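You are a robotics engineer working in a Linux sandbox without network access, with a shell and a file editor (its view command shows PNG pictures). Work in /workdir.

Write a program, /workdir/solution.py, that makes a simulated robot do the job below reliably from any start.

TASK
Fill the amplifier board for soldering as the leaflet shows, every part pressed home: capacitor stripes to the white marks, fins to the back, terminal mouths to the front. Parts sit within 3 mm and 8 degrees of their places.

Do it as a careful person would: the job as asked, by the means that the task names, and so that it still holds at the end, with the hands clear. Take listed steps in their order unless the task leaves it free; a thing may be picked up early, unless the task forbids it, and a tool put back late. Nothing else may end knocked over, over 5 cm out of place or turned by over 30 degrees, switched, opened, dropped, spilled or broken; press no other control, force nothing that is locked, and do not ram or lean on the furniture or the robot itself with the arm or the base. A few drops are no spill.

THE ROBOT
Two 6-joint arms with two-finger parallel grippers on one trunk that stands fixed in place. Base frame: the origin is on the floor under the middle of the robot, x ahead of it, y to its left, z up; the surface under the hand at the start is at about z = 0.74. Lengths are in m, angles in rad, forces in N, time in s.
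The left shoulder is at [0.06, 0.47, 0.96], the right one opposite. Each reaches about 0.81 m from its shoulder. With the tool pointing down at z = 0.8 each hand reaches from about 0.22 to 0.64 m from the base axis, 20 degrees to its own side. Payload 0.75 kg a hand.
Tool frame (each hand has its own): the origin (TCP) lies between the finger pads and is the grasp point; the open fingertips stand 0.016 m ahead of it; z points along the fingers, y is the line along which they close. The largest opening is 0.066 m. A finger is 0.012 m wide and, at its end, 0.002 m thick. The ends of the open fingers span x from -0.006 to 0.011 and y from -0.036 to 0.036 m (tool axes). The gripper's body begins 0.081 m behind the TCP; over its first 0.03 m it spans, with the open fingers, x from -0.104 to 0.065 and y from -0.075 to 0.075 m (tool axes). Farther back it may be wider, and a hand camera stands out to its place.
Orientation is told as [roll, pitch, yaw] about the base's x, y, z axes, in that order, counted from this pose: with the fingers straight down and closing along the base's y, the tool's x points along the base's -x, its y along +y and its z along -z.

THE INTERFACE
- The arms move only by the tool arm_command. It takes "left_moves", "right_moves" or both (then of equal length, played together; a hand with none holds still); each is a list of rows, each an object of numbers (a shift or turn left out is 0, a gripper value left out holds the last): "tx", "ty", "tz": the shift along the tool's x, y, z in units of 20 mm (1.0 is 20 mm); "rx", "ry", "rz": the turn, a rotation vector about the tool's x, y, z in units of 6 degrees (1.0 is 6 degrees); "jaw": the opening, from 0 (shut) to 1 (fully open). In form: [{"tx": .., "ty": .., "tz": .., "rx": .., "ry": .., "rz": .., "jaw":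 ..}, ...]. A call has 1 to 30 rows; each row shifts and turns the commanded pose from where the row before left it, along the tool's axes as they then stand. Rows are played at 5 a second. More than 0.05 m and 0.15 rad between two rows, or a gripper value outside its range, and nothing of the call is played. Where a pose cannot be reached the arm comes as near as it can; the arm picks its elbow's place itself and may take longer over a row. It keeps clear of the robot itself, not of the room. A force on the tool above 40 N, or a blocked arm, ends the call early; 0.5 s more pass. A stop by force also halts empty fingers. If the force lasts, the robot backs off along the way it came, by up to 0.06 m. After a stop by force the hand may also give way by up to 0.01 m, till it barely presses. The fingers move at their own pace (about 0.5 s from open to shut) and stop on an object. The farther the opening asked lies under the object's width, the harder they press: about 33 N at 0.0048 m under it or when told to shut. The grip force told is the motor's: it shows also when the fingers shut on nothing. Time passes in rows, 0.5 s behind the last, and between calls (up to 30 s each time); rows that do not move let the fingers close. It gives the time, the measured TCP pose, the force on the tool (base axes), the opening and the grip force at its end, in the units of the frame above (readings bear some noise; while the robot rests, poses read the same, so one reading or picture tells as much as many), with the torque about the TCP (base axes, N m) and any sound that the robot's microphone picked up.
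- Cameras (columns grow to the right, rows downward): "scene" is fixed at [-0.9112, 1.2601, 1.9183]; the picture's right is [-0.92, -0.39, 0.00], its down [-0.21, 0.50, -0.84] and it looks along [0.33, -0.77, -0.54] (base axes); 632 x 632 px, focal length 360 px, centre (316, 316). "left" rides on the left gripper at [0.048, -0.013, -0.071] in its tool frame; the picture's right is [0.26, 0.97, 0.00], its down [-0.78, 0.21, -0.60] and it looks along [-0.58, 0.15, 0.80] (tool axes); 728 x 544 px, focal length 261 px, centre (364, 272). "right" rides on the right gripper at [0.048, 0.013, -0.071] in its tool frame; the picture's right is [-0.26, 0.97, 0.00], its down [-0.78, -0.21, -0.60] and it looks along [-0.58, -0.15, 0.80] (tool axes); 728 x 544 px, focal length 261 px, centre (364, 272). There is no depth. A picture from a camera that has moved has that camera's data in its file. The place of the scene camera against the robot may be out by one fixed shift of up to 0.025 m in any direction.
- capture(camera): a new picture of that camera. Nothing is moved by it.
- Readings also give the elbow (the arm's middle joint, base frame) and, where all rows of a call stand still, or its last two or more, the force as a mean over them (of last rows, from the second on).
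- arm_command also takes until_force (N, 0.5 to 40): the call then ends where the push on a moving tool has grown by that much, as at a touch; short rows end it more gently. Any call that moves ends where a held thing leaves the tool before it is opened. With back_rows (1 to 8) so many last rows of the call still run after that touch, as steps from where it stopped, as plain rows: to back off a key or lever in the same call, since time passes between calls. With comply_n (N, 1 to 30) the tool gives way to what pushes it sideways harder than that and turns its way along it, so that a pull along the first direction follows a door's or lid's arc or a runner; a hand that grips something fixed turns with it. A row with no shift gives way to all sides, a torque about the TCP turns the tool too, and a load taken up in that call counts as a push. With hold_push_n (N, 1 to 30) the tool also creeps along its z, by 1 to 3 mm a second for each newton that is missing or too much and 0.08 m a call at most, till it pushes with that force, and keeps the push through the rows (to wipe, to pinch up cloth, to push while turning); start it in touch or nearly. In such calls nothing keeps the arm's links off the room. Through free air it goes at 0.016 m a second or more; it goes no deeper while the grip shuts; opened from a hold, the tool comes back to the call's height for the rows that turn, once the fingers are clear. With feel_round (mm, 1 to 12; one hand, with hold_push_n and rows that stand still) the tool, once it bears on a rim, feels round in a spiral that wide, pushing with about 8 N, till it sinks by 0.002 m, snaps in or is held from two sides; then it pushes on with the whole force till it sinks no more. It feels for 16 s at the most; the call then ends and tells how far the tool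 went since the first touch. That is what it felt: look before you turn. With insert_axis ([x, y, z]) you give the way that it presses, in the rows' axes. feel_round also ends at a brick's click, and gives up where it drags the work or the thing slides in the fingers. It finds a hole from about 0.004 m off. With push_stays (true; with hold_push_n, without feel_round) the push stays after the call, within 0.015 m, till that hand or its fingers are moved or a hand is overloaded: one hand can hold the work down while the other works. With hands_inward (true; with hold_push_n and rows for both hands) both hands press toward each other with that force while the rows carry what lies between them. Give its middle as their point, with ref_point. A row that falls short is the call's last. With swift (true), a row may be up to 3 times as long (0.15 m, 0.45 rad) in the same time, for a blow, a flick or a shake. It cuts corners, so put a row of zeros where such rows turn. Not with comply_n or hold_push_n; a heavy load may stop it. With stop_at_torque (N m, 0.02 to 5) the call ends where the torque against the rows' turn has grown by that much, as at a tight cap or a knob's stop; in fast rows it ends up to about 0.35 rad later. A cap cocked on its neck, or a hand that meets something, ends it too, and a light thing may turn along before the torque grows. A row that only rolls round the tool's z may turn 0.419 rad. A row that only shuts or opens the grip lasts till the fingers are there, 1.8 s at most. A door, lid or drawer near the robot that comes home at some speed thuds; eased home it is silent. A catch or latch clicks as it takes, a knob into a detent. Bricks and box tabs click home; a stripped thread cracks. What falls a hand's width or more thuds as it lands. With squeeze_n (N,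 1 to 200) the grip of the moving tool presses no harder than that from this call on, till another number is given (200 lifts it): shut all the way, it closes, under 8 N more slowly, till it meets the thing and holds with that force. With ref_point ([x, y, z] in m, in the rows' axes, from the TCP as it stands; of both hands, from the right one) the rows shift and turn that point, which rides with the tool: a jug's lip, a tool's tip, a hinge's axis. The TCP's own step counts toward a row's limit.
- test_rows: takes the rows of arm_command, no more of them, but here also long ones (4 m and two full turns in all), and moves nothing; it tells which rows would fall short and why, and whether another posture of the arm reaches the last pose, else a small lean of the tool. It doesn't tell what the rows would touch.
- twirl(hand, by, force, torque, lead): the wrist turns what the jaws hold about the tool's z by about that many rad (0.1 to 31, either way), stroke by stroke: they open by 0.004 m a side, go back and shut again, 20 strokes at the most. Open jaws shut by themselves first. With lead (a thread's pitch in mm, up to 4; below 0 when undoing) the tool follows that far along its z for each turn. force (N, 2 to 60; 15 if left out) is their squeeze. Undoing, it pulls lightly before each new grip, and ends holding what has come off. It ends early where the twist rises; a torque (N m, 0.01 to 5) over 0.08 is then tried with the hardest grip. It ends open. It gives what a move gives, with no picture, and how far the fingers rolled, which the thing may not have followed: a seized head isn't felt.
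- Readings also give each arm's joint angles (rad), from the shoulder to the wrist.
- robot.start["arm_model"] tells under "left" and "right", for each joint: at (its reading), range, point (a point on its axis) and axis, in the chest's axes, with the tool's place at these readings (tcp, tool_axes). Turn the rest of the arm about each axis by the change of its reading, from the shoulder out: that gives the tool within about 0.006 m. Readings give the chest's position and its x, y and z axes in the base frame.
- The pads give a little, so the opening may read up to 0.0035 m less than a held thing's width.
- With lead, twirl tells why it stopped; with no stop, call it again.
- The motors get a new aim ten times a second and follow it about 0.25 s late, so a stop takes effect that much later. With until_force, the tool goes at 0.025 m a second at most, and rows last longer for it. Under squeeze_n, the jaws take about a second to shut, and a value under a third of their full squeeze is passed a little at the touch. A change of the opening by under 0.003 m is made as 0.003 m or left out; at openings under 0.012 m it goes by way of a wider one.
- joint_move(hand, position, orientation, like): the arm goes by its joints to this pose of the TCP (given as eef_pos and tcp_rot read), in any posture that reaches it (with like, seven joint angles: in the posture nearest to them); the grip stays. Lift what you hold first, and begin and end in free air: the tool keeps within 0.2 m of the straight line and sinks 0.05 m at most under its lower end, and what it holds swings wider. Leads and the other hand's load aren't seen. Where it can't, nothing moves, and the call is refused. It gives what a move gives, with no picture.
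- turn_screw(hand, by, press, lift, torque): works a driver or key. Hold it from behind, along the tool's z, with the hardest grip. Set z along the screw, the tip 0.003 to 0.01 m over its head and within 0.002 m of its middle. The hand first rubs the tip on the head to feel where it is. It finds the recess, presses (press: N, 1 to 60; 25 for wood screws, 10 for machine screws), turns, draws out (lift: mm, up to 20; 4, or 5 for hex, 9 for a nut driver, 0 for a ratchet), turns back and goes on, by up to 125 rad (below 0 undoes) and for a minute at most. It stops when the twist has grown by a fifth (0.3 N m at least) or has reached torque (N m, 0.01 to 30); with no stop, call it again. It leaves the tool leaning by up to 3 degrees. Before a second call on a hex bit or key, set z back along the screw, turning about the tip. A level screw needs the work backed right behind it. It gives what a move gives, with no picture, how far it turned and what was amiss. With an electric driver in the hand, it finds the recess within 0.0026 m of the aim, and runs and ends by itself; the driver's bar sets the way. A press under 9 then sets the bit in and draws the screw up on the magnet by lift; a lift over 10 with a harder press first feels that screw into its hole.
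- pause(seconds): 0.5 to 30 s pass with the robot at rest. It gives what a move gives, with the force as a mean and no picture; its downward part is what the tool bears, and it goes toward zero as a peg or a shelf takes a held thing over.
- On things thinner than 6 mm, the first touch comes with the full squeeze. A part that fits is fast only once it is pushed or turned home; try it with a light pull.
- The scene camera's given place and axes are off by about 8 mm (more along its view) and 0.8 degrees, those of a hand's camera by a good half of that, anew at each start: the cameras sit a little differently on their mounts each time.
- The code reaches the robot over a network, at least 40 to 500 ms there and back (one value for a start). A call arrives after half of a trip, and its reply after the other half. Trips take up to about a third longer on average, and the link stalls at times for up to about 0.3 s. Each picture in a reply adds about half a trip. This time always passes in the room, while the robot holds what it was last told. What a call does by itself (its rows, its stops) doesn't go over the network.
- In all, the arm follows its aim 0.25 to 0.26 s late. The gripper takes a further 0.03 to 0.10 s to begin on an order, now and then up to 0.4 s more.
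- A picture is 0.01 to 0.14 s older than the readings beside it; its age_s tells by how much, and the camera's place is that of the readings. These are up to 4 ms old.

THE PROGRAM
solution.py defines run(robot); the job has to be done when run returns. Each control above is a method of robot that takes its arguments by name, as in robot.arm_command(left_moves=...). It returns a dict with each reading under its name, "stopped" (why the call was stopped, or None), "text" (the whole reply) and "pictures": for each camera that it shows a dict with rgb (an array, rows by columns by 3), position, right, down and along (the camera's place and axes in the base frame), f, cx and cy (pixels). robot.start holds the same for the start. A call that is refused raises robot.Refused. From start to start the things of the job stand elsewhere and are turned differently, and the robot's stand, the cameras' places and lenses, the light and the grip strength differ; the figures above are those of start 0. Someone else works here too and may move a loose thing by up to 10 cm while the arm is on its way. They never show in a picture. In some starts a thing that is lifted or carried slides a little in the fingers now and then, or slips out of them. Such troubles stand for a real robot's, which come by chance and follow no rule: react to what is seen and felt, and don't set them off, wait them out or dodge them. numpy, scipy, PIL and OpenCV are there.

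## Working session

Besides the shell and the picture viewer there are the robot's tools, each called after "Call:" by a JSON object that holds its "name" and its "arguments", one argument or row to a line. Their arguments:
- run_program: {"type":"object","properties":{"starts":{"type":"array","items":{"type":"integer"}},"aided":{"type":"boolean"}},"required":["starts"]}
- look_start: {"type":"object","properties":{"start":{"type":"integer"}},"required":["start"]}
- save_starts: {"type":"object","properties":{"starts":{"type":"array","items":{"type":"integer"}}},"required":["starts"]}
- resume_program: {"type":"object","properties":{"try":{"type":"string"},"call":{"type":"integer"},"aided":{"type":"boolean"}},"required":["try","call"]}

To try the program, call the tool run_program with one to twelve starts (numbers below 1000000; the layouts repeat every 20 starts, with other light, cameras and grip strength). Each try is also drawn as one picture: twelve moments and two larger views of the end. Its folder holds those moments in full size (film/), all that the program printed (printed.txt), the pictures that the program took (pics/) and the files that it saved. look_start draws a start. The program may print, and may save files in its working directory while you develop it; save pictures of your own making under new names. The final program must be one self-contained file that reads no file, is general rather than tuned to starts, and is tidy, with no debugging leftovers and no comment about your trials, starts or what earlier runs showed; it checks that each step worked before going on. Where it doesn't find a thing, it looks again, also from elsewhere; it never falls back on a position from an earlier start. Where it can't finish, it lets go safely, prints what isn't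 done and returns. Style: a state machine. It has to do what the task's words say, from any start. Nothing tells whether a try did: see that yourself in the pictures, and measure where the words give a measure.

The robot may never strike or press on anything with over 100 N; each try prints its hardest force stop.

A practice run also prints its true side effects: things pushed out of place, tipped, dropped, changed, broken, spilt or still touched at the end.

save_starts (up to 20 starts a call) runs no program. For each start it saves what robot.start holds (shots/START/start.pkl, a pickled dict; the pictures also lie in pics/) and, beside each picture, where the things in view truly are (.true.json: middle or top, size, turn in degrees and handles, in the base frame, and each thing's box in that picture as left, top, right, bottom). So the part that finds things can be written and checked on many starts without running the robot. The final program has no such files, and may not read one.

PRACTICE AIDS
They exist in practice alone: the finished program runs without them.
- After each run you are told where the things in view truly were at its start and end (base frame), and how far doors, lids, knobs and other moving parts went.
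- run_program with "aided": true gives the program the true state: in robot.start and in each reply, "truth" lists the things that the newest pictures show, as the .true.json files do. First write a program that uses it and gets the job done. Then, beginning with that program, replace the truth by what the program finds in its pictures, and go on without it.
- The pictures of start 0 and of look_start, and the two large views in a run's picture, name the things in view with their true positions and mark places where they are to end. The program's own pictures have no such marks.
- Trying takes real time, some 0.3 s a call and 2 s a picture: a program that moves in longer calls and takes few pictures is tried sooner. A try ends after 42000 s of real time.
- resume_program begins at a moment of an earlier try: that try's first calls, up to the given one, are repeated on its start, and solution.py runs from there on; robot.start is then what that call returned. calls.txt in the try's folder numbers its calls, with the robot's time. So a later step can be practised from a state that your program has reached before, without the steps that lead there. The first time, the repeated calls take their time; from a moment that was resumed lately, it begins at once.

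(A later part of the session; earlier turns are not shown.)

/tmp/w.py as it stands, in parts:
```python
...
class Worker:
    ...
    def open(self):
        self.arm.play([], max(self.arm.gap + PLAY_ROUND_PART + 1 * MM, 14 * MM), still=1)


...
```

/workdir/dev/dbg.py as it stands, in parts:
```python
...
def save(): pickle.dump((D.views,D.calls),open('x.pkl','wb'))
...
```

Call:
{"name": "run_program", "arguments": {
  "starts": [400,401,402,403,404,405,406,407,408,409,410,411]
}}

```text
start 400: the program ran to its end; ended at 1268 s after 1084 calls; force stops 0; side effects: none; picture: runs/037_start400/film.png
truly, at the start (base frame, m): big capacitor middle [0.64, 0.21, 0.782], turned -90.0 degrees; big capacitor middle [0.64, 0.35, 0.782], turned 90.0 degrees; medium capacitor middle [0.565, 0.21, 0.777], turned -90.0 degrees; medium capacitor middle [0.64, -0.35, 0.777], turned -90.0 degrees; slim capacitor middle [0.49, 0.28, 0.773], turned 90.0 degrees; cement resistor middle [0.49, 0.21, 0.774], turned -90.0 degrees; cement resistor middle [0.565, 0.28, 0.774], turned -90.0 degrees; cement resistor middle [0.49, -0.28, 0.774], turned -90.0 degrees; cement resistor middle [0.565, -0.35, 0.774], turned -90.0 degrees; copper coil middle [0.565, 0.35, 0.772], turned -90.0 degrees; copper coil middle [0.565, -0.21, 0.772], turned -90.0 degrees; finned transistor middle [0.645, 0.28, 0.777], turned -90.0 degrees; finned transistor middle [0.645, -0.21, 0.777], turned -90.0 degrees; speaker relay middle [0.64, -0.28, 0.774], turned 90.0 degrees; bridge rectifier middle [0.49, 0.35, 0.772], turned -90.0 degrees; terminal block middle [0.49, -0.21, 0.771], turned -90.0 degrees
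truly, at the end (base frame, m): big capacitor middle [0.616, 0.067, 0.81], turned -90.0 degrees; big capacitor middle [0.617, 0.114, 0.81], turned -90.0 degrees; medium capacitor middle [0.615, 0.024, 0.805], turned -90.0 degrees; medium capacitor middle [0.529, 0.02, 0.805], turned -90.0 degrees; slim capacitor middle [0.573, 0.064, 0.801], turned -90.0 degrees; slim capacitor middle [0.529, -0.013, 0.801], turned -90.0 degrees; cement resistor middle [0.572, -0.001, 0.802], turned -90.0 degrees; cement resistor middle [0.572, 0.03, 0.802], turned -90.0 degrees; cement resistor middle [0.572, -0.064, 0.802], turned -90.0 degrees; cement resistor middle [0.572, -0.033, 0.802], turned -90.0 degrees; copper coil middle [0.529, -0.044, 0.8], turned -90.0 degrees; copper coil middle [0.572, -0.107, 0.799], turned -90.0 degrees; finned transistor middle [0.619, -0.019, 0.805], turned -90.0 degrees; finned transistor middle [0.618, -0.063, 0.805], turned -90.0 degrees; bridge rectifier middle [0.573, 0.112, 0.799], turned -90.0 degrees; terminal block middle [0.529, -0.081, 0.798], turned -90.0 degrees
grasp: the terminal block is held so that the hand has no room at its seat
All parts are pressed home.

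start 401: the program ran to its end; ended at 1563 s after 992 calls; force stops 0; side effects: none; picture: runs/037_start401/film.png
truly, at the start (base frame, m): big capacitor middle [0.64, 0.21, 0.782], turned -90.0 degrees; big capacitor middle [0.64, 0.35, 0.782], turned 90.0 degrees; medium capacitor middle [0.565, 0.21, 0.777], turned -90.0 degrees; medium capacitor middle [0.64, -0.35, 0.777], turned -90.0 degrees; slim capacitor middle [0.49, 0.28, 0.773], turned 90.0 degrees; cement resistor middle [0.49, 0.21, 0.774], turned -90.0 degrees; cement resistor middle [0.49, -0.28, 0.774], turned -90.0 degrees; copper coil middle [0.565, -0.21, 0.772], turned -90.0 degrees; finned transistor middle [0.645, 0.28, 0.777], turned -90.0 degrees; finned transistor middle [0.645, -0.21, 0.777], turned -90.0 degrees; speaker relay middle [0.64, -0.28, 0.774], turned 90.0 degrees; bridge rectifier middle [0.49, 0.35, 0.772], turned -90.0 degrees; terminal block middle [0.49, -0.21, 0.771], turned -90.0 degrees; terminal block middle [0.565, -0.28, 0.771], turned 90.0 degrees; cartridge fuse middle [0.459, -0.045, 0.764], turned -90.0 degrees; bare amplifier board middle [0.575, 0.0, 0.779], turned -90.0 degrees
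truly, at the end (base frame, m): big capacitor middle [0.614, 0.069, 0.81], turned -91.0 degrees; big capacitor middle [0.615, 0.115, 0.81], turned -91.0 degrees; medium capacitor middle [0.527, 0.022, 0.805], turned -91.0 degrees; medium capacitor middle [0.613, 0.024, 0.805], turned -91.0 degrees; slim capacitor middle [0.571, 0.066, 0.801], turned -91.0 degrees; slim capacitor middle [0.527, -0.012, 0.801], turned -91.0 degrees; cement resistor middle [0.57, 0.0, 0.802], turned -91.0 degrees; cement resistor middle [0.571, 0.031, 0.802], turned -91.0 degrees; cement resistor middle [0.569, -0.031, 0.802], turned -91.0 degrees; cement resistor middle [0.569, -0.062, 0.802], turned -91.0 degrees; copper coil middle [0.526, -0.042, 0.799], turned -91.0 degrees; copper coil middle [0.568, -0.105, 0.799], turned -91.0 degrees; finned transistor middle [0.615, -0.062, 0.804], turned -91.0 degrees; finned transistor middle [0.616, -0.018, 0.805], turned -91.0 degrees; speaker relay middle [0.611, -0.11, 0.801], turned -91.0 degrees; bridge rectifier middle [0.572, 0.114, 0.799], turned -91.0 degrees
All parts are pressed home.

start 402: the program ran to its end; ended at 1261 s after 875 calls; force stops 0; side effects: none; picture: runs/037_start402/film.png
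truly, at the start (base frame, m): big capacitor middle [0.64, 0.21, 0.782], turned -90.0 degrees; big capacitor middle [0.64, 0.35, 0.782], turned 90.0 degrees; medium capacitor middle [0.565, 0.21, 0.777], turned -90.0 degrees; medium capacitor middle [0.64, -0.35, 0.777], turned -90.0 degrees; slim capacitor middle [0.49, 0.28, 0.773], turned 90.0 degrees; cement resistor middle [0.49, 0.21, 0.774], turned -90.0 degrees; cement resistor middle [0.565, 0.28, 0.774], turned -90.0 degrees; cement resistor middle [0.565, -0.35, 0.774], turned -90.0 degrees; copper coil middle [0.565, 0.35, 0.772], turned -90.0 degrees; copper coil middle [0.565, -0.21, 0.772], turned -90.0 degrees; finned transistor middle [0.645, 0.28, 0.777], turned -90.0 degrees; finned transistor middle [0.645, -0.21, 0.777], turned -90.0 degrees; speaker relay middle [0.64, -0.28, 0.774], turned 90.0 degrees; bridge rectifier middle [0.49, 0.35, 0.772], turned -90.0 degrees; terminal block middle [0.49, -0.21, 0.771], turned -90.0 degrees; cartridge fuse middle [0.459, 0.045, 0.764], turned -90.0 degrees
truly, at the end (base frame, m): big capacitor middle [0.614, 0.068, 0.81], turned -91.0 degrees; big capacitor middle [0.615, 0.115, 0.81], turned -91.0 degrees; medium capacitor middle [0.528, 0.021, 0.805], turned -91.0 degrees; medium capacitor middle [0.614, 0.024, 0.805], turned -91.0 degrees; slim capacitor middle [0.571, 0.065, 0.801], turned -91.0 degrees; slim capacitor middle [0.527, -0.013, 0.801], turned -91.0 degrees; cement resistor middle [0.571, 0.031, 0.802], turned -91.0 degrees; cement resistor middle [0.571, 0.0, 0.802], turned -91.0 degrees; cement resistor middle [0.57, -0.032, 0.802], turned -91.0 degrees; cement resistor middle [0.57, -0.063, 0.802], turned -91.0 degrees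; copper coil middle [0.527, -0.043, 0.8], turned -91.0 degrees; copper coil middle [0.569, -0.106, 0.799], turned -91.0 degrees; finned transistor middle [0.616, -0.062, 0.805], turned -91.0 degrees; finned transistor middle [0.617, -0.018, 0.805], turned -91.0 degrees; speaker relay middle [0.612, -0.11, 0.801], turned -91.0 degrees; bridge rectifier middle [0.572, 0.113, 0.799], turned -91.0 degrees
All parts are pressed home.

start 403: the program ran to its end; ended at 1308 s after 1055 calls; force stops 0; side effects: none; picture: runs/037_start403/film.png
truly, at the start (base frame, m): big capacitor middle [0.64, 0.21, 0.782], turned -90.0 degrees; big capacitor middle [0.64, 0.35, 0.782], turned 90.0 degrees; medium capacitor middle [0.565, 0.21, 0.777], turned -90.0 degrees; medium capacitor middle [0.64, -0.35, 0.777], turned -90.0 degrees; slim capacitor middle [0.49, 0.28, 0.773], turned 90.0 degrees; cement resistor middle [0.49, 0.21, 0.774], turned -90.0 degrees; cement resistor middle [0.565, 0.28, 0.774], turned -90.0 degrees; copper coil middle [0.565, 0.35, 0.772], turned -90.0 degrees; copper coil middle [0.565, -0.21, 0.772], turned -90.0 degrees; finned transistor middle [0.645, 0.28, 0.777], turned -90.0 degrees; finned transistor middle [0.645, -0.21, 0.777], turned -90.0 degrees; speaker relay middle [0.64, -0.28, 0.774], turned 90.0 degrees; bridge rectifier middle [0.49, 0.35, 0.772], turned -90.0 degrees; terminal block middle [0.49, -0.21, 0.771], turned -90.0 degrees; terminal block middle [0.565, -0.28, 0.771], turned 90.0 degrees; cartridge fuse middle [0.459, 0.045, 0.764], turned -90.0 degrees
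truly, at the end (base frame, m): big capacitor middle [0.615, 0.067, 0.81], turned -90.0 degrees; big capacitor middle [0.615, 0.113, 0.81], turned -90.0 degrees; medium capacitor middle [0.615, 0.023, 0.805], turned -90.0 degrees; medium capacitor middle [0.529, 0.019, 0.805], turned -90.0 degrees; slim capacitor middle [0.572, 0.063, 0.801], turned -90.0 degrees; slim capacitor middle [0.529, -0.014, 0.801], turned -90.0 degrees; cement resistor middle [0.572, -0.002, 0.802], turned -90.0 degrees; cement resistor middle [0.572, 0.029, 0.802], turned -90.0 degrees; cement resistor middle [0.572, -0.033, 0.802], turned -90.0 degrees; cement resistor middle [0.572, -0.064, 0.802], turned -90.0 degrees; copper coil middle [0.529, -0.045, 0.8], turned -90.0 degrees; copper coil middle [0.572, -0.107, 0.799], turned -90.0 degrees; finned transistor middle [0.618, -0.019, 0.805], turned -90.0 degrees; finned transistor middle [0.618, -0.063, 0.805], turned -90.0 degrees; bridge rectifier middle [0.572, 0.111, 0.799], turned -90.0 degrees; terminal block middle [0.529, -0.081, 0.799], turned -90.0 degrees
All parts are pressed home.

start 404: the program ran to its end; ended at 1520 s after 1198 calls; force stops 0; side effects: none; picture: runs/037_start404/film.png
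truly, at the start (base frame, m): big capacitor middle [0.64, 0.21, 0.782], turned -90.0 degrees; big capacitor middle [0.64, 0.35, 0.782], turned 90.0 degrees; medium capacitor middle [0.565, 0.21, 0.777], turned -90.0 degrees; medium capacitor middle [0.64, -0.35, 0.777], turned -90.0 degrees; slim capacitor middle [0.49, 0.28, 0.773], turned 90.0 degrees; cement resistor middle [0.49, 0.21, 0.774], turned -90.0 degrees; cement resistor middle [0.565, 0.28, 0.774], turned -90.0 degrees; cement resistor middle [0.49, -0.28, 0.774], turned -90.0 degrees; cement resistor middle [0.565, -0.35, 0.774], turned -90.0 degrees; copper coil middle [0.565, 0.35, 0.772], turned -90.0 degrees; copper coil middle [0.565, -0.21, 0.772], turned -90.0 degrees; finned transistor middle [0.645, 0.28, 0.777], turned -90.0 degrees; finned transistor middle [0.645, -0.21, 0.777], turned -90.0 degrees; speaker relay middle [0.64, -0.28, 0.774], turned 90.0 degrees; terminal block middle [0.49, -0.21, 0.771], turned -90.0 degrees; terminal block middle [0.565, -0.28, 0.771], turned 90.0 degrees
truly, at the end (base frame, m): big capacitor middle [0.612, 0.065, 0.81], turned -93.0 degrees; big capacitor middle [0.614, 0.111, 0.81], turned -93.0 degrees; medium capacitor middle [0.524, 0.021, 0.805], turned -93.0 degrees; medium capacitor middle [0.61, 0.021, 0.805], turned -93.0 degrees; slim capacitor middle [0.569, 0.063, 0.801], turned -93.0 degrees; slim capacitor middle [0.522, -0.013, 0.801], turned -93.0 degrees; cement resistor middle [0.566, -0.002, 0.802], turned -93.0 degrees; cement resistor middle [0.567, 0.029, 0.802], turned -93.0 degrees; cement resistor middle [0.564, -0.034, 0.802], turned -93.0 degrees; cement resistor middle [0.563, -0.065, 0.802], turned -93.0 degrees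; copper coil middle [0.521, -0.044, 0.8], turned -93.0 degrees; copper coil middle [0.561, -0.108, 0.799], turned -93.0 degrees; finned transistor middle [0.611, -0.022, 0.805], turned -93.0 degrees; finned transistor middle [0.609, -0.066, 0.805], turned -93.0 degrees; speaker relay middle [0.604, -0.113, 0.801], turned -93.0 degrees; bridge rectifier middle [0.571, 0.111, 0.799], turned -93.0 degrees
set_down: the relay is held so that the hand has no room at its seat
grasp: the medium capacitor is held so that the hand has no room at its seat
carry: the transistor isn't seen between the fingers
All parts are pressed home.

start 405: the program ran to its end; ended at 1364 s after 1073 calls; force stops 0; side effects: none; picture: runs/037_start405/film.png
truly, at the start (base frame, m): big capacitor middle [0.64, 0.21, 0.782], turned -90.0 degrees; big capacitor middle [0.64, 0.35, 0.782], turned 90.0 degrees; medium capacitor middle [0.565, 0.21, 0.777], turned -90.0 degrees; medium capacitor middle [0.64, -0.35, 0.777], turned -90.0 degrees; slim capacitor middle [0.49, 0.28, 0.773], turned 90.0 degrees; cement resistor middle [0.49, 0.21, 0.774], turned -90.0 degrees; cement resistor middle [0.565, 0.28, 0.774], turned -90.0 degrees; cement resistor middle [0.49, -0.28, 0.774], turned -90.0 degrees; cement resistor middle [0.565, -0.35, 0.774], turned -90.0 degrees; copper coil middle [0.565, 0.35, 0.772], turned -90.0 degrees; copper coil middle [0.565, -0.21, 0.772], turned -90.0 degrees; finned transistor middle [0.645, 0.28, 0.777], turned -90.0 degrees; finned transistor middle [0.645, -0.21, 0.777], turned -90.0 degrees; speaker relay middle [0.64, -0.28, 0.774], turned 90.0 degrees; bridge rectifier middle [0.49, 0.35, 0.772], turned -90.0 degrees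; terminal block middle [0.49, -0.21, 0.771], turned -90.0 degrees
truly, at the end (base frame, m): big capacitor middle [0.614, 0.067, 0.81], turned -90.0 degrees; big capacitor middle [0.615, 0.113, 0.81], turned -90.0 degrees; medium capacitor middle [0.614, 0.023, 0.805], turned -90.0 degrees; medium capacitor middle [0.528, 0.019, 0.805], turned -90.0 degrees; slim capacitor middle [0.571, 0.063, 0.801], turned -90.0 degrees; slim capacitor middle [0.528, -0.015, 0.801], turned -90.0 degrees; cement resistor middle [0.571, -0.002, 0.802], turned -90.0 degrees; cement resistor middle [0.571, 0.029, 0.802], turned -90.0 degrees; cement resistor middle [0.571, -0.034, 0.802], turned -90.0 degrees; cement resistor middle [0.571, -0.065, 0.802], turned -90.0 degrees; copper coil middle [0.528, -0.046, 0.799], turned -90.0 degrees; copper coil middle [0.571, -0.108, 0.799], turned -90.0 degrees; finned transistor middle [0.618, -0.02, 0.804], turned -90.0 degrees; finned transistor middle [0.618, -0.064, 0.805], turned -90.0 degrees; speaker relay middle [0.614, -0.112, 0.801], turned -90.0 degrees; bridge rectifier middle [0.572, 0.111, 0.799], turned -90.0 degrees
All parts are pressed home.

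start 406: the program ran to its end; ended at 1136 s after 892 calls; force stops 0; side effects: none; picture: runs/037_start406/film.png
truly, at the start (base frame, m): big capacitor middle [0.64, 0.21, 0.782], turned -90.0 degrees; big capacitor middle [0.64, 0.35, 0.782], turned 90.0 degrees; medium capacitor middle [0.565, 0.21, 0.777], turned -90.0 degrees; medium capacitor middle [0.64, -0.35, 0.777], turned -90.0 degrees; slim capacitor middle [0.49, 0.28, 0.773], turned 90.0 degrees; slim capacitor middle [0.49, -0.35, 0.773], turned -90.0 degrees; cement resistor middle [0.49, 0.21, 0.774], turned -90.0 degrees; cement resistor middle [0.565, 0.28, 0.774], turned -90.0 degrees; cement resistor middle [0.49, -0.28, 0.774], turned -90.0 degrees; copper coil middle [0.565, 0.35, 0.772], turned -90.0 degrees; copper coil middle [0.565, -0.21, 0.772], turned -90.0 degrees; finned transistor middle [0.645, 0.28, 0.777], turned -90.0 degrees; finned transistor middle [0.645, -0.21, 0.777], turned -90.0 degrees; speaker relay middle [0.64, -0.28, 0.774], turned 90.0 degrees; bridge rectifier middle [0.49, 0.35, 0.772], turned -90.0 degrees; terminal block middle [0.49, -0.21, 0.771], turned -90.0 degrees
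truly, at the end (base frame, m): big capacitor middle [0.614, 0.067, 0.81], turned -90.0 degrees; big capacitor middle [0.614, 0.115, 0.81], turned -90.0 degrees; medium capacitor middle [0.614, 0.024, 0.805], turned -90.0 degrees; medium capacitor middle [0.528, 0.02, 0.805], turned -90.0 degrees; slim capacitor middle [0.571, 0.064, 0.801], turned -90.0 degrees; slim capacitor middle [0.528, -0.014, 0.801], turned -90.0 degrees; cement resistor middle [0.571, -0.001, 0.802], turned -90.0 degrees; cement resistor middle [0.571, 0.03, 0.802], turned -90.0 degrees; cement resistor middle [0.571, -0.033, 0.802], turned -90.0 degrees; cement resistor middle [0.57, -0.064, 0.802], turned -90.0 degrees; copper coil middle [0.527, -0.045, 0.799], turned -90.0 degrees; copper coil middle [0.57, -0.107, 0.8], turned -90.0 degrees; finned transistor middle [0.617, -0.018, 0.805], turned -90.0 degrees; finned transistor middle [0.617, -0.063, 0.805], turned -90.0 degrees; speaker relay middle [0.613, -0.111, 0.801], turned -90.0 degrees; bridge rectifier middle [0.571, 0.112, 0.799], turned -90.0 degrees
All parts are pressed home.

start 407: the program ran to its end; ended at 1191 s after 930 calls; force stops 0; side effects: none; picture: runs/037_start407/film.png
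truly, at the start (base frame, m): big capacitor middle [0.64, 0.21, 0.782], turned -90.0 degrees; big capacitor middle [0.64, 0.35, 0.782], turned 90.0 degrees; medium capacitor middle [0.565, 0.21, 0.777], turned -90.0 degrees; medium capacitor middle [0.64, -0.35, 0.777], turned -90.0 degrees; slim capacitor middle [0.49, 0.28, 0.773], turned 90.0 degrees; slim capacitor middle [0.49, -0.35, 0.773], turned -90.0 degrees; cement resistor middle [0.49, 0.21, 0.774], turned -90.0 degrees; cement resistor middle [0.565, 0.28, 0.774], turned -90.0 degrees; cement resistor middle [0.49, -0.28, 0.774], turned -90.0 degrees; cement resistor middle [0.565, -0.35, 0.774], turned -90.0 degrees; copper coil middle [0.565, 0.35, 0.772], turned -90.0 degrees; copper coil middle [0.565, -0.21, 0.772], turned -90.0 degrees; finned transistor middle [0.645, 0.28, 0.777], turned -90.0 degrees; finned transistor middle [0.645, -0.21, 0.777], turned -90.0 degrees; speaker relay middle [0.64, -0.28, 0.774], turned 90.0 degrees; bridge rectifier middle [0.49, 0.35, 0.772], turned -90.0 degrees
truly, at the end (base frame, m): big capacitor middle [0.614, 0.066, 0.81], turned -90.0 degrees; big capacitor middle [0.615, 0.115, 0.81], turned -90.0 degrees; medium capacitor middle [0.528, 0.021, 0.805], turned -90.0 degrees; medium capacitor middle [0.614, 0.023, 0.805], turned -90.0 degrees; slim capacitor middle [0.571, 0.064, 0.801], turned -90.0 degrees; slim capacitor middle [0.528, -0.013, 0.801], turned -90.0 degrees; cement resistor middle [0.571, -0.001, 0.802], turned -90.0 degrees; cement resistor middle [0.571, 0.03, 0.802], turned -90.0 degrees; cement resistor middle [0.571, -0.033, 0.802], turned -90.0 degrees; copper coil middle [0.528, -0.044, 0.799], turned -90.0 degrees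; copper coil middle [0.57, -0.107, 0.8], turned -90.0 degrees; finned transistor middle [0.617, -0.019, 0.805], turned -90.0 degrees; finned transistor middle [0.617, -0.063, 0.805], turned -90.0 degrees; bridge rectifier middle [0.572, 0.112, 0.799], turned -90.0 degrees; terminal block middle [0.527, -0.08, 0.798], turned -90.0 degrees; terminal block middle [0.527, -0.115, 0.798], turned -90.0 degrees
All parts are pressed home.

start 408: the program ran to its end; ended at 1661 s after 1369 calls; force stops 0; side effects: none; picture: runs/037_start408/film.png
truly, at the start (base frame, m): big capacitor middle [0.64, 0.21, 0.782], turned -90.0 degrees; big capacitor middle [0.64, 0.35, 0.782], turned 90.0 degrees; medium capacitor middle [0.565, 0.21, 0.777], turned -90.0 degrees; medium capacitor middle [0.64, -0.35, 0.777], turned -90.0 degrees; slim capacitor middle [0.49, 0.28, 0.773], turned 90.0 degrees; cement resistor middle [0.49, 0.21, 0.774], turned -90.0 degrees; cement resistor middle [0.565, 0.28, 0.774], turned -90.0 degrees; cement resistor middle [0.49, -0.28, 0.774], turned -90.0 degrees; copper coil middle [0.565, 0.35, 0.772], turned -90.0 degrees; copper coil middle [0.565, -0.21, 0.772], turned -90.0 degrees; finned transistor middle [0.645, 0.28, 0.777], turned -90.0 degrees; finned transistor middle [0.645, -0.21, 0.777], turned -90.0 degrees; speaker relay middle [0.64, -0.28, 0.774], turned 90.0 degrees; bridge rectifier middle [0.49, 0.35, 0.772], turned -90.0 degrees; terminal block middle [0.49, -0.21, 0.771], turned -90.0 degrees; terminal block middle [0.565, -0.28, 0.771], turned 90.0 degrees
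truly, at the end (base frame, m): big capacitor middle [0.615, 0.066, 0.81], turned -90.0 degrees; big capacitor middle [0.616, 0.113, 0.81], turned -90.0 degrees; medium capacitor middle [0.529, 0.018, 0.805], turned -90.0 degrees; medium capacitor middle [0.615, 0.024, 0.805], turned -90.0 degrees; slim capacitor middle [0.572, 0.062, 0.801], turned -90.0 degrees; slim capacitor middle [0.529, -0.014, 0.801], turned -90.0 degrees; cement resistor middle [0.572, -0.002, 0.802], turned -90.0 degrees; cement resistor middle [0.572, 0.029, 0.802], turned -90.0 degrees; cement resistor middle [0.572, -0.034, 0.802], turned -90.0 degrees; cement resistor middle [0.572, -0.064, 0.802], turned -90.0 degrees; copper coil middle [0.529, -0.046, 0.799], turned -90.0 degrees; copper coil middle [0.571, -0.108, 0.799], turned -90.0 degrees; finned transistor middle [0.618, -0.064, 0.805], turned -90.0 degrees; finned transistor middle [0.618, -0.019, 0.805], turned -90.0 degrees; bridge rectifier middle [0.573, 0.111, 0.799], turned -90.0 degrees; terminal block middle [0.529, -0.081, 0.798], turned -90.0 degrees
insert: the rectifier has left the fingers
grasp: the fingers don't get down to the resistor
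insert: a pose is out of reach
set_down: the transistor is held so that the hand has no room at its seat
All parts are pressed home.

start 409: the program ran to its end; ended at 1414 s after 1138 calls; force stops 0; side effects: none; picture: runs/037_start409/film.png
truly, at the start (base frame, m): big capacitor middle [0.64, 0.21, 0.782], turned -90.0 degrees; big capacitor middle [0.64, 0.35, 0.782], turned 90.0 degrees; medium capacitor middle [0.565, 0.21, 0.777], turned -90.0 degrees; medium capacitor middle [0.64, -0.35, 0.777], turned -90.0 degrees; slim capacitor middle [0.49, 0.28, 0.773], turned 90.0 degrees; cement resistor middle [0.49, 0.21, 0.774], turned -90.0 degrees; cement resistor middle [0.565, 0.28, 0.774], turned -90.0 degrees; cement resistor middle [0.49, -0.28, 0.774], turned -90.0 degrees; copper coil middle [0.565, 0.35, 0.772], turned -90.0 degrees; copper coil middle [0.565, -0.21, 0.772], turned -90.0 degrees; finned transistor middle [0.645, 0.28, 0.777], turned -90.0 degrees; finned transistor middle [0.645, -0.21, 0.777], turned -90.0 degrees; speaker relay middle [0.64, -0.28, 0.774], turned 90.0 degrees; bridge rectifier middle [0.49, 0.35, 0.772], turned -90.0 degrees; terminal block middle [0.49, -0.21, 0.771], turned -90.0 degrees; terminal block middle [0.565, -0.28, 0.771], turned 90.0 degrees
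truly, at the end (base frame, m): big capacitor middle [0.615, 0.071, 0.81], turned -91.0 degrees; big capacitor middle [0.615, 0.119, 0.81], turned -91.0 degrees; medium capacitor middle [0.614, 0.028, 0.805], turned -91.0 degrees; medium capacitor middle [0.528, 0.024, 0.805], turned -91.0 degrees; slim capacitor middle [0.571, 0.068, 0.801], turned -91.0 degrees; slim capacitor middle [0.528, -0.009, 0.801], turned -91.0 degrees; cement resistor middle [0.571, 0.034, 0.802], turned -91.0 degrees; cement resistor middle [0.571, 0.003, 0.802], turned -91.0 degrees; cement resistor middle [0.57, -0.059, 0.802], turned -91.0 degrees; cement resistor middle [0.571, -0.029, 0.802], turned -91.0 degrees; copper coil middle [0.527, -0.04, 0.799], turned -91.0 degrees; copper coil middle [0.57, -0.103, 0.799], turned -91.0 degrees; finned transistor middle [0.617, -0.059, 0.805], turned -91.0 degrees; finned transistor middle [0.617, -0.015, 0.805], turned -91.0 degrees; speaker relay middle [0.613, -0.107, 0.802], turned -91.0 degrees; bridge rectifier middle [0.572, 0.116, 0.799], turned -91.0 degrees
push: the fuse isn't home
push: the fuse isn't home
insert: a pose is out of reach
All parts are pressed home.

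start 410: the program ran to its end; ended at 1675 s after 987 calls; force stops 0; side effects: none; picture: runs/037_start410/film.png
truly, at the start (base frame, m): big capacitor middle [0.64, 0.21, 0.782], turned -90.0 degrees; big capacitor middle [0.64, 0.35, 0.782], turned 90.0 degrees; medium capacitor middle [0.565, 0.21, 0.777], turned -90.0 degrees; medium capacitor middle [0.64, -0.35, 0.777], turned -90.0 degrees; slim capacitor middle [0.49, 0.28, 0.773], turned 90.0 degrees; cement resistor middle [0.49, 0.21, 0.774], turned -90.0 degrees; cement resistor middle [0.565, 0.28, 0.774], turned -90.0 degrees; cement resistor middle [0.49, -0.28, 0.774], turned -90.0 degrees; cement resistor middle [0.565, -0.35, 0.774], turned -90.0 degrees; copper coil middle [0.565, 0.35, 0.772], turned -90.0 degrees; copper coil middle [0.565, -0.21, 0.772], turned -90.0 degrees; finned transistor middle [0.645, 0.28, 0.777], turned -90.0 degrees; finned transistor middle [0.645, -0.21, 0.777], turned -90.0 degrees; speaker relay middle [0.64, -0.28, 0.774], turned 90.0 degrees; bridge rectifier middle [0.49, 0.35, 0.772], turned -90.0 degrees; terminal block middle [0.49, -0.21, 0.771], turned -90.0 degrees
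truly, at the end (base frame, m): big capacitor middle [0.614, 0.067, 0.81], turned -90.0 degrees; big capacitor middle [0.614, 0.114, 0.81], turned -90.0 degrees; medium capacitor middle [0.528, 0.02, 0.805], turned -90.0 degrees; medium capacitor middle [0.614, 0.024, 0.805], turned -90.0 degrees; slim capacitor middle [0.571, 0.063, 0.801], turned -90.0 degrees; slim capacitor middle [0.528, -0.013, 0.801], turned -90.0 degrees; cement resistor middle [0.571, -0.001, 0.802], turned -90.0 degrees; cement resistor middle [0.571, 0.03, 0.802], turned -90.0 degrees; cement resistor middle [0.57, -0.033, 0.802], turned -90.0 degrees; cement resistor middle [0.57, -0.064, 0.802], turned -90.0 degrees; copper coil middle [0.527, -0.045, 0.799], turned -90.0 degrees; copper coil middle [0.57, -0.107, 0.799], turned -90.0 degrees; finned transistor middle [0.617, -0.019, 0.804], turned -90.0 degrees; finned transistor middle [0.617, -0.063, 0.805], turned -90.0 degrees; speaker relay middle [0.613, -0.111, 0.801], turned -90.0 degrees; bridge rectifier middle [0.572, 0.112, 0.799], turned -90.0 degrees
All parts are pressed home.

start 411: the program ran to its end; ended at 1325 s after 1029 calls; force stops 0; side effects: none; picture: runs/037_start411/film.png
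truly, at the start (base frame, m): big capacitor middle [0.64, 0.21, 0.782], turned -90.0 degrees; big capacitor middle [0.64, 0.35, 0.782], turned 90.0 degrees; medium capacitor middle [0.565, 0.21, 0.777], turned -90.0 degrees; slim capacitor middle [0.49, 0.28, 0.773], turned 90.0 degrees; slim capacitor middle [0.49, -0.35, 0.773], turned -90.0 degrees; cement resistor middle [0.49, 0.21, 0.774], turned -90.0 degrees; cement resistor middle [0.565, 0.28, 0.774], turned -90.0 degrees; copper coil middle [0.565, 0.35, 0.772], turned -90.0 degrees; copper coil middle [0.565, -0.21, 0.772], turned -90.0 degrees; finned transistor middle [0.645, 0.28, 0.777], turned -90.0 degrees; finned transistor middle [0.645, -0.21, 0.777], turned -90.0 degrees; speaker relay middle [0.64, -0.28, 0.774], turned 90.0 degrees; bridge rectifier middle [0.49, 0.35, 0.772], turned -90.0 degrees; terminal block middle [0.49, -0.21, 0.771], turned -90.0 degrees; terminal block middle [0.565, -0.28, 0.771], turned 90.0 degrees; cartridge fuse middle [0.459, 0.045, 0.764], turned -90.0 degrees
truly, at the end (base frame, m): big capacitor middle [0.615, 0.068, 0.81], turned -91.0 degrees; big capacitor middle [0.616, 0.115, 0.81], turned -91.0 degrees; medium capacitor middle [0.615, 0.025, 0.805], turned -91.0 degrees; medium capacitor middle [0.529, 0.021, 0.805], turned -91.0 degrees; slim capacitor middle [0.572, 0.065, 0.801], turned -91.0 degrees; slim capacitor middle [0.529, -0.012, 0.801], turned -91.0 degrees; cement resistor middle [0.572, 0.0, 0.802], turned -91.0 degrees; cement resistor middle [0.572, 0.031, 0.802], turned -91.0 degrees; cement resistor middle [0.571, -0.032, 0.802], turned -91.0 degrees; cement resistor middle [0.571, -0.063, 0.802], turned -91.0 degrees; copper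 coil middle [0.528, -0.044, 0.799], turned -91.0 degrees; copper coil middle [0.571, -0.105, 0.799], turned -91.0 degrees; finned transistor middle [0.618, -0.018, 0.805], turned -91.0 degrees; finned transistor middle [0.618, -0.062, 0.805], turned -91.0 degrees; speaker relay middle [0.614, -0.11, 0.801], turned -91.0 degrees; bridge rectifier middle [0.573, 0.112, 0.799], turned -91.0 degrees
All parts are pressed home.
```

```bash
cd /workdir/runs; cp /workdir/solution.py /workdir/dev/old/solution_run037.py; ls 037_start400; ls 037_start400/film | tail -5; ls 037_start400/pics | tail -12; for s in 400 401 402 403 404 405 406 407 408 409 410 411; do echo $s $(ls 037_start$s/pics | wc -l) $(grep -c -i "snap\|click" 037_start$s/calls.txt) $(grep -c -i "thud" 037_start$s/calls.txt); done; tail -5 037_start400/calls.txt | cut -c1-250
```

```text
calls.txt
film
film.png
pics
printed.txt
solution.py
07_592s.png
08_772s.png
09_952s.png
10_1112s.png
11_1268s.png
967_right.json
967_right.png
978_right.json
978_right.png
980_right.json
980_right.png
982_right.json
982_right.png
995_right.json
995_right.png
998_left.json
998_left.png
400 342 0 0
401 330 0 0
402 324 0 0
403 326 0 0
404 430 0 0
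405 330 0 0
406 328 0 0
407 316 0 0
408 428 0 0
409 366 0 0
410 350 0 0
411 336 0 0
1080 1260.3 s arm_command
1081 1260.4 s capture
1082 1262.1 s arm_command
1083 1262.3 s capture
1084 1267.5 s arm_command
```

View /workdir/runs/037_start400/film.png

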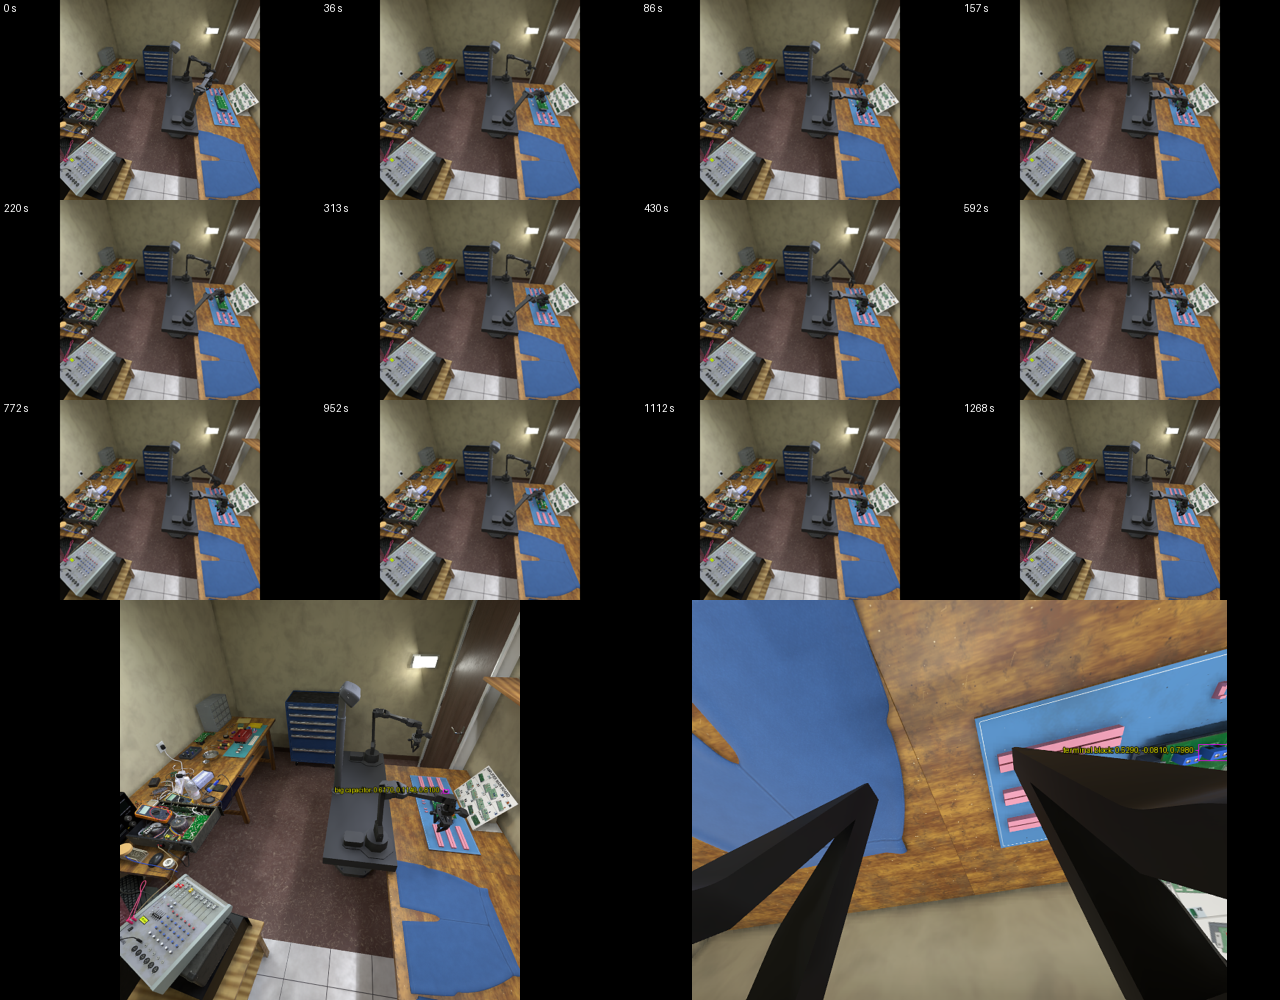

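```bash
cd /workdir/dev; sed -n 2380,2578p ../solution.py; ls ../runs/037_start400/pics | grep png | sort -n | tail -8
```

```text
            if self.worker.sink(errand.fixture.frame @ rest) < low_enough:
                part.give(errand.fixture, errand.fixture.frame @ rest)
                part.set_downs += 1
                if part.fallen and not lying:
                    part.facing, part.set_downs = 0.0, 0
                part.fallen = lying
                return State.RELEASE
            self.worker.doubt_hold(1.5 * MM, 3 * DEG)
        raise Trouble(f"the {part.kind.name} doesn't go into its slot")

    def landing(self):
        """The pose that this try's landing aims at. A fuse comes down one end first, short of that clip's end stop."""
        errand, tool = self.errand, self.errand.arm.tool
        closing, (across, along) = unit(tool[:3, 1] * (1, 1, 0)), errand.part.kind.landings[errand.landings]
        if errand.part.kind is not FUSE:
            return pose(across * np.cross(closing, EZ) + along * closing) @ errand.goal
        slope = errand.part.where[2, 1]
        high = np.sign(slope if abs(slope) > 3 * DEG else errand.goal[:3, 1] @ tool[:3, 2])
        low_end, tilt = mm(0, -18.8 * high, 0), rot(high * np.clip(abs(slope), 6 * DEG, 9 * DEG) * EX)
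        return pose(along * closing) @ errand.goal @ pose(low_end + across * high * EY, tilt) @ pose(-low_end)

    def insert(self):
        errand = self.errand
        if errand.landings == len(errand.part.kind.landings):
            errand.part.facing = 0.0
            raise Trouble(f"the {errand.part.kind.name} doesn't go in")
        errand.arm.sounds = ""
        self.land(self.landing, errand.part.kind.leeway)
        errand.aim = self.landing()
        return State.SLIDE if errand.part.kind is FUSE else State.PRESS

    def slide(self):
        """Slide the fuse's low end against its stop, so that the other end clears its own.

        Where it is felt, there is the seat.
        """
        errand, part, goal = self.errand, self.errand.part, self.errand.goal
        way = -np.sign(part.where[2, 1]) * goal[:3, 1]
        self.worker.slide(self.landing(), way * (FUSE.landings[errand.landings, 0] + 1 * MM))
        middle = apply(part.where, FUSE.middle)
        beyond = (middle - goal[:3, 3]) @ way
        over_stop, stuck_short = beyond > 2.2 * MM, beyond < -0.75 * MM and errand.landings < 2
        if not errand.arm.snapped() and (over_stop or stuck_short):
            errand.landings += 1
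            self.worker.doubt_hold(2 * MM, 4 * DEG)
            return State.INSERT
        part.give(errand.arm, pose(middle - FUSE.middle, goal[:3, :3]))       # it will swing level
        errand.aim, errand.drag = pose(beyond * way) @ goal, 1.2 * MM * way
        return State.PRESS

    def press(self):
        """Press the part in between the fingers."""
        errand, worker, place, board = self.errand, self.worker, self.place, self.scene.board
        part, arm = errand.part, errand.arm
        forces = [force for force in self.GRIP_FORCES if force <= errand.grip.firmness]
        gave_way = worker.press(errand.aim, forces, errand.drag, arm.snapped)
        errand.landings += 1
        if not arm.snapped():
            # the fingers may have slid down on it
            part.give(arm, raised(part.where, max(1 * MM - (inv(errand.goal) @ part.where)[2, 3], 0)))
            worker.doubt_hold(2 * MM, 4 * DEG)
            seen_in = worker.check_held() and place.height_of(inv(board.frame) @ part.where) < self.STARTED
            if gave_way and (seen_in or part.kind is FUSE or worker.sticks()):
                place.part = part
        if arm.snapped():
            self.note_home(part, errand.seat)
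        elif place.part is part:
            place.failures += 1
            part.give(board, part.where)
        return State.RELEASE if place.part is part else State.INSERT

    def note_home(self, part, seat):
        self.place.part, self.place.home, self.troubles = part, True, 0
        part.give(self.scene.board, self.scene.board.frame @ seat)

    def release(self):
        part, worker = self.errand.part, self.worker
        part.failed_grips.clear()
        worker.open()
        worker.rise(self.hover())
        self.check_standing(part, self.place.doubt if self.place.part is part else STANDING)
        return State.CHOOSE

    def check_standing(self, part, doubt):
        """Look whether a part stands where it was left."""
        if not self.worker.spot(part, doubt) and not self.look_closely(part, doubt) and not self.place.home:
            self.forget(part)
            raise Trouble(f"the {part.kind.name} isn't seen where it was left")

    def check_seated(self, goal):
        """Look how the part sits in its place."""
        part = self.place.part
        if part.kind is FUSE:
            part.give(part.holder, raised(goal, 2 * MM))
        self.check_standing(part, self.place.doubt)

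    def push(self):
        """Push a part home that stands in its holes: by turns with the fingertips on its top and with a new grip."""
        place, part, board = self.place, self.place.part, self.scene.board
        seat, by_grip = place.seat_for(part.relative), place.pushes % 3 == (0 if part.kind is TRANSISTOR else 2)
        place.pushes += 1
        goal, planner = board.frame @ seat, Planner(self.scene, part)
        options = planner.options(upright_grips(part.kind) if by_grip else pushes(part.kind), [goal], PRESS_SPARE)
        if not options:
            raise Trouble(f"the fingers can't get at the {part.kind.name}")
        _, arm, grip, _ = options[min(2 * (place.pushes - 1), len(options) - 1)]
        self.errand, worker = Errand(part, arm, grip, board, seat), self.use(arm)
        opening = planner.widest_opening(arm, grip) if by_grip else grip.opening
        worker.travel(raised(goal @ grip.tool, self.hover()), opening)
        self.check_seated(goal)
        arm.sounds = ""
        if by_grip:
            # the fingers will set it upright
            part.give(board, raised(goal, np.clip((inv(goal) @ part.where)[2, 3], 0, part.kind.depth)))
            return State.GRASP
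        aside = (apply(part.where, part.kind.top) - apply(goal, part.kind.top)) * (1, 1, 0)
        force = worker.push(goal @ grip.tool, self.PUSH_FORCES, aside, arm.snapped)
        worker.rise(self.hover())
        if arm.snapped():
            self.note_home(part, seat)
        self.check_seated(goal)
        if not place.home and (force < 26 or place.height_of(part.relative) > 0.8 * MM):
            if part.kind is FUSE:       # it has to be lifted off an end stop
                part.give(board, raised(goal, 2.5 * MM))
                place.part, place.pushes = None, 0
            raise Trouble(f"the {part.kind.name} isn't home")
        self.note_home(part, seat)
        return State.CHOOSE

    # when things go wrong

    def recover(self):
        """Get clear, find the tray and the board again if they are lost, and bring a held part back to the tray."""
        worker, scene = self.worker, self.scene
        worker.arm.play([], still=2)
        if worker.held and worker.arm.gap < 2 * MM:
            self.forget(worker.held)
        if worker.held and worker.held is self.place.part:      # pulling it out would tear the board from its holder
            worker.held.give(scene.board, worker.held.where)
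        if not worker.held:
            worker.open()
        worker.get_clear()
        if scene.tray.lost or scene.board.lost:
            worker.find_fixtures()
        if not worker.held:
            return State.CHOOSE
        if self.place.failures > self.TRIES + 2:
            return State.LAY_DOWN
        errand = Planner(scene, worker.held).way_back(worker.arm, self.true_grip())
        self.errand = errand or self.errand
        return State.CARRY if errand else State.LAY_DOWN

    def lay_down(self):
        """Lower the held part onto a bare stretch of the tray and let go."""
        worker, tray = self.worker, self.scene.tray.frame
        part, arm = worker.held, worker.arm
        if not worker.visit(tray, mm(-115, arm.side * 130, 90)):
            raise Trouble("there is no place to lay the part down")
        lowest = min(apply(part.where, part.kind.skin)[:, 2].min(), apply(arm.tool, Hand.TIP)[2])
        worker.rise(tray[2, 3] - lowest)
        self.forget(part)
        worker.open()
        worker.get_clear()
        return State.CHOOSE if self.troubles < self.PATIENCE else State.FINISH

    # the end

    def inspect(self):
        """Look the board over; what isn't seen home is taken up again."""
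        scene, views = self.scene, []
        self.inspections += 1
        if self.inspections > 3:
            return State.FINISH
        for arm in sorted(scene.arms, key=lambda arm: arm is not self.worker.arm):
            worker = self.use(arm)
            for x, y, heading in ((-50, 120, 0), (10, 100, -20), (-40, 40, -20)):
                if worker.visit(scene.board.frame, mm(x, arm.side * y, 85), arm.side * heading, 20):
                    views.append(worker.look())
        for place in self.places:
            part = place.part
            if self.inspections == 1:       # a second chance, now that the tray is clear
                place.failures = min(place.failures, self.TRIES // 2)
            if part and not (scene.spot(scene.nearest_views(views, part.where), part, place.doubt)
                             and place.height_of(part.relative) < 2.5 * MM):
                part.give(scene.board, scene.board.frame @ place.seat_for(part.relative))
                if not self.look_closely(part, place.doubt):
                    self.forget(part)
                elif place.height_of(part.relative) > 2.5 * MM:
                    place.home = False
        return State.CHOOSE if self.open_places() else State.FINISH

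    def finish(self):
        for worker in self.workers:
            worker.stand_by()
        return State.DONE


def run(robot):
    Job(robot).run()
1105_left.png
1128_left.png
1130_left.png
1132_left.png
1134_left.png
1137_right.png
1139_right.png
1141_right.png
```

```bash
cd /workdir/dev; cat > endpics.py <<'EOF'
import sys,glob,os,json,numpy as np,cv2
from PIL import Image
run=sys.argv[1]; starts=sys.argv[2].split(','); which=[int(a) for a in sys.argv[3].split(',')]
rows=[]
for s in starts:
    d=f'/workdir/runs/{run}_start{s}/pics'
    fs=sorted(glob.glob(d+'/*.png'),key=lambda f:int(os.path.basename(f).split('_')[0]))
    fs=fs[-6:]
    L=[f for f in fs if 'left' in f]; R=[f for f in fs if 'right' in f]
    fs=L+R
    row=[]
    for k in which:
        im=np.array(Image.open(fs[k]).convert('RGB'))
        im=im.copy(); cv2.putText(im,s+' '+os.path.basename(fs[k]),(5,20),0,0.6,(255,255,0),2)
        row.append(im)
    rows.append(np.hstack(row))
Image.fromarray(np.vstack(rows)).save('/tmp/m.png')
EOF
./py endpics.py 037 400,409 0,2,3
```

```text
(no output)
```

View /tmp/m.png

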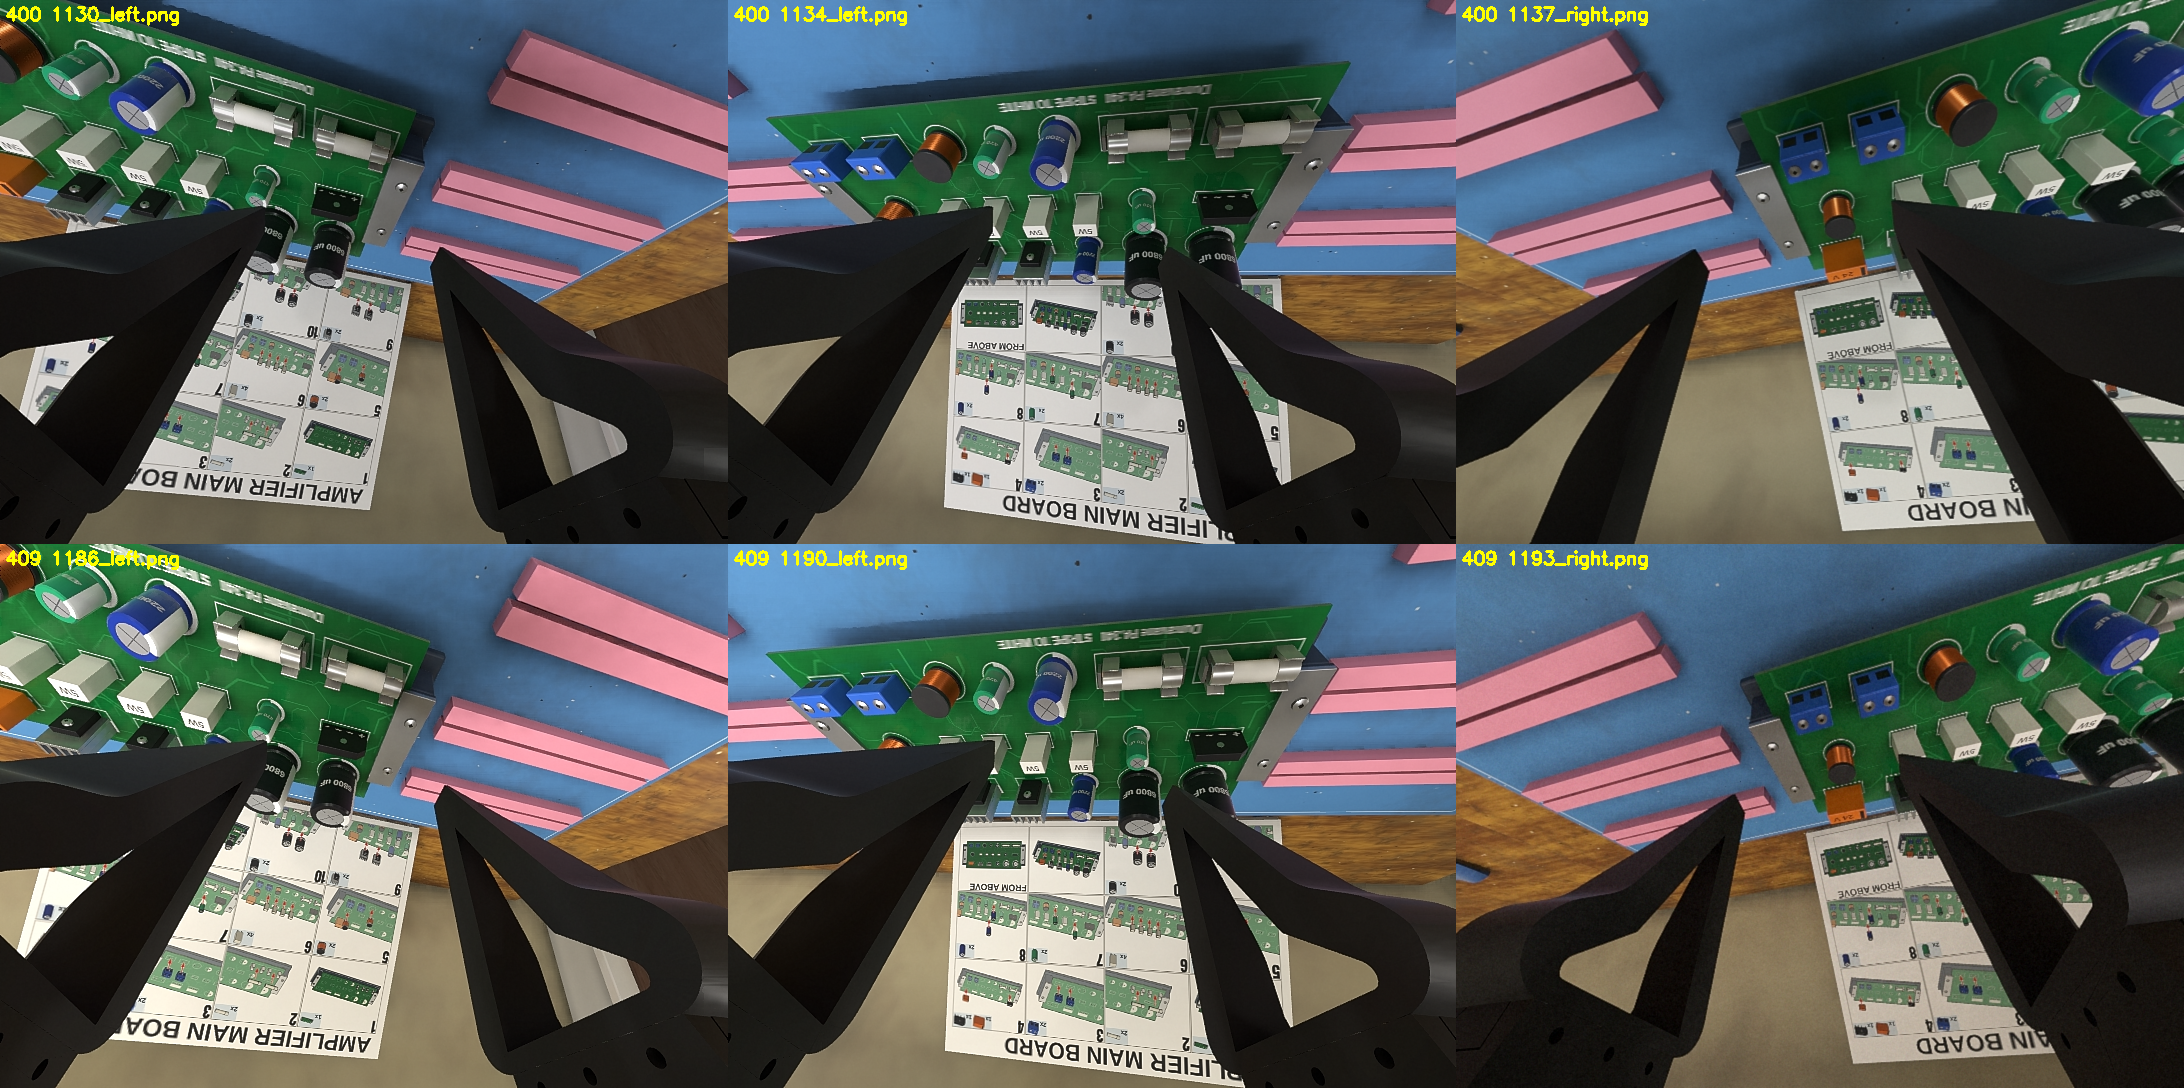

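```bash
cd /workdir/dev; cat > endcrops.py <<'EOF'
import sys,glob,os,json,numpy as np,cv2
from PIL import Image
run=sys.argv[1]; starts=sys.argv[2].split(',')
tiles=[]
for s in starts:
    d=f'/workdir/runs/{run}_start{s}/pics'
    fs=sorted(glob.glob(d+'/*.png'),key=lambda f:int(os.path.basename(f).split('_')[0]))
    fs=fs[-6:]
    L=[f for f in fs if 'left' in f]; R=[f for f in fs if 'right' in f]
    a=np.array(Image.open(L[0]).convert('RGB'))[30:250,170:450]
    b=np.array(Image.open(R[0]).convert('RGB'))[80:300,280:500]
    im=cv2.resize(np.hstack([a,b]),None,fx=1.9,fy=1.9,interpolation=cv2.INTER_CUBIC)
    cv2.putText(im,s+' %d/%d'%(len(L),len(R)),(5,20),0,0.7,(255,255,0),2)
    tiles.append(im)
while len(tiles)%2: tiles.append(tiles[0]*0)
Image.fromarray(np.vstack([np.hstack(tiles[i:i+2]) for i in range(0,len(tiles),2)])).save(sys.argv[3])
EOF
./py endcrops.py 037 400,401,402,403,404,405 /tmp/m1.png; ./py endcrops.py 037 406,407,408,409,410,411 /tmp/m2.png
```

```text
(no output)
```

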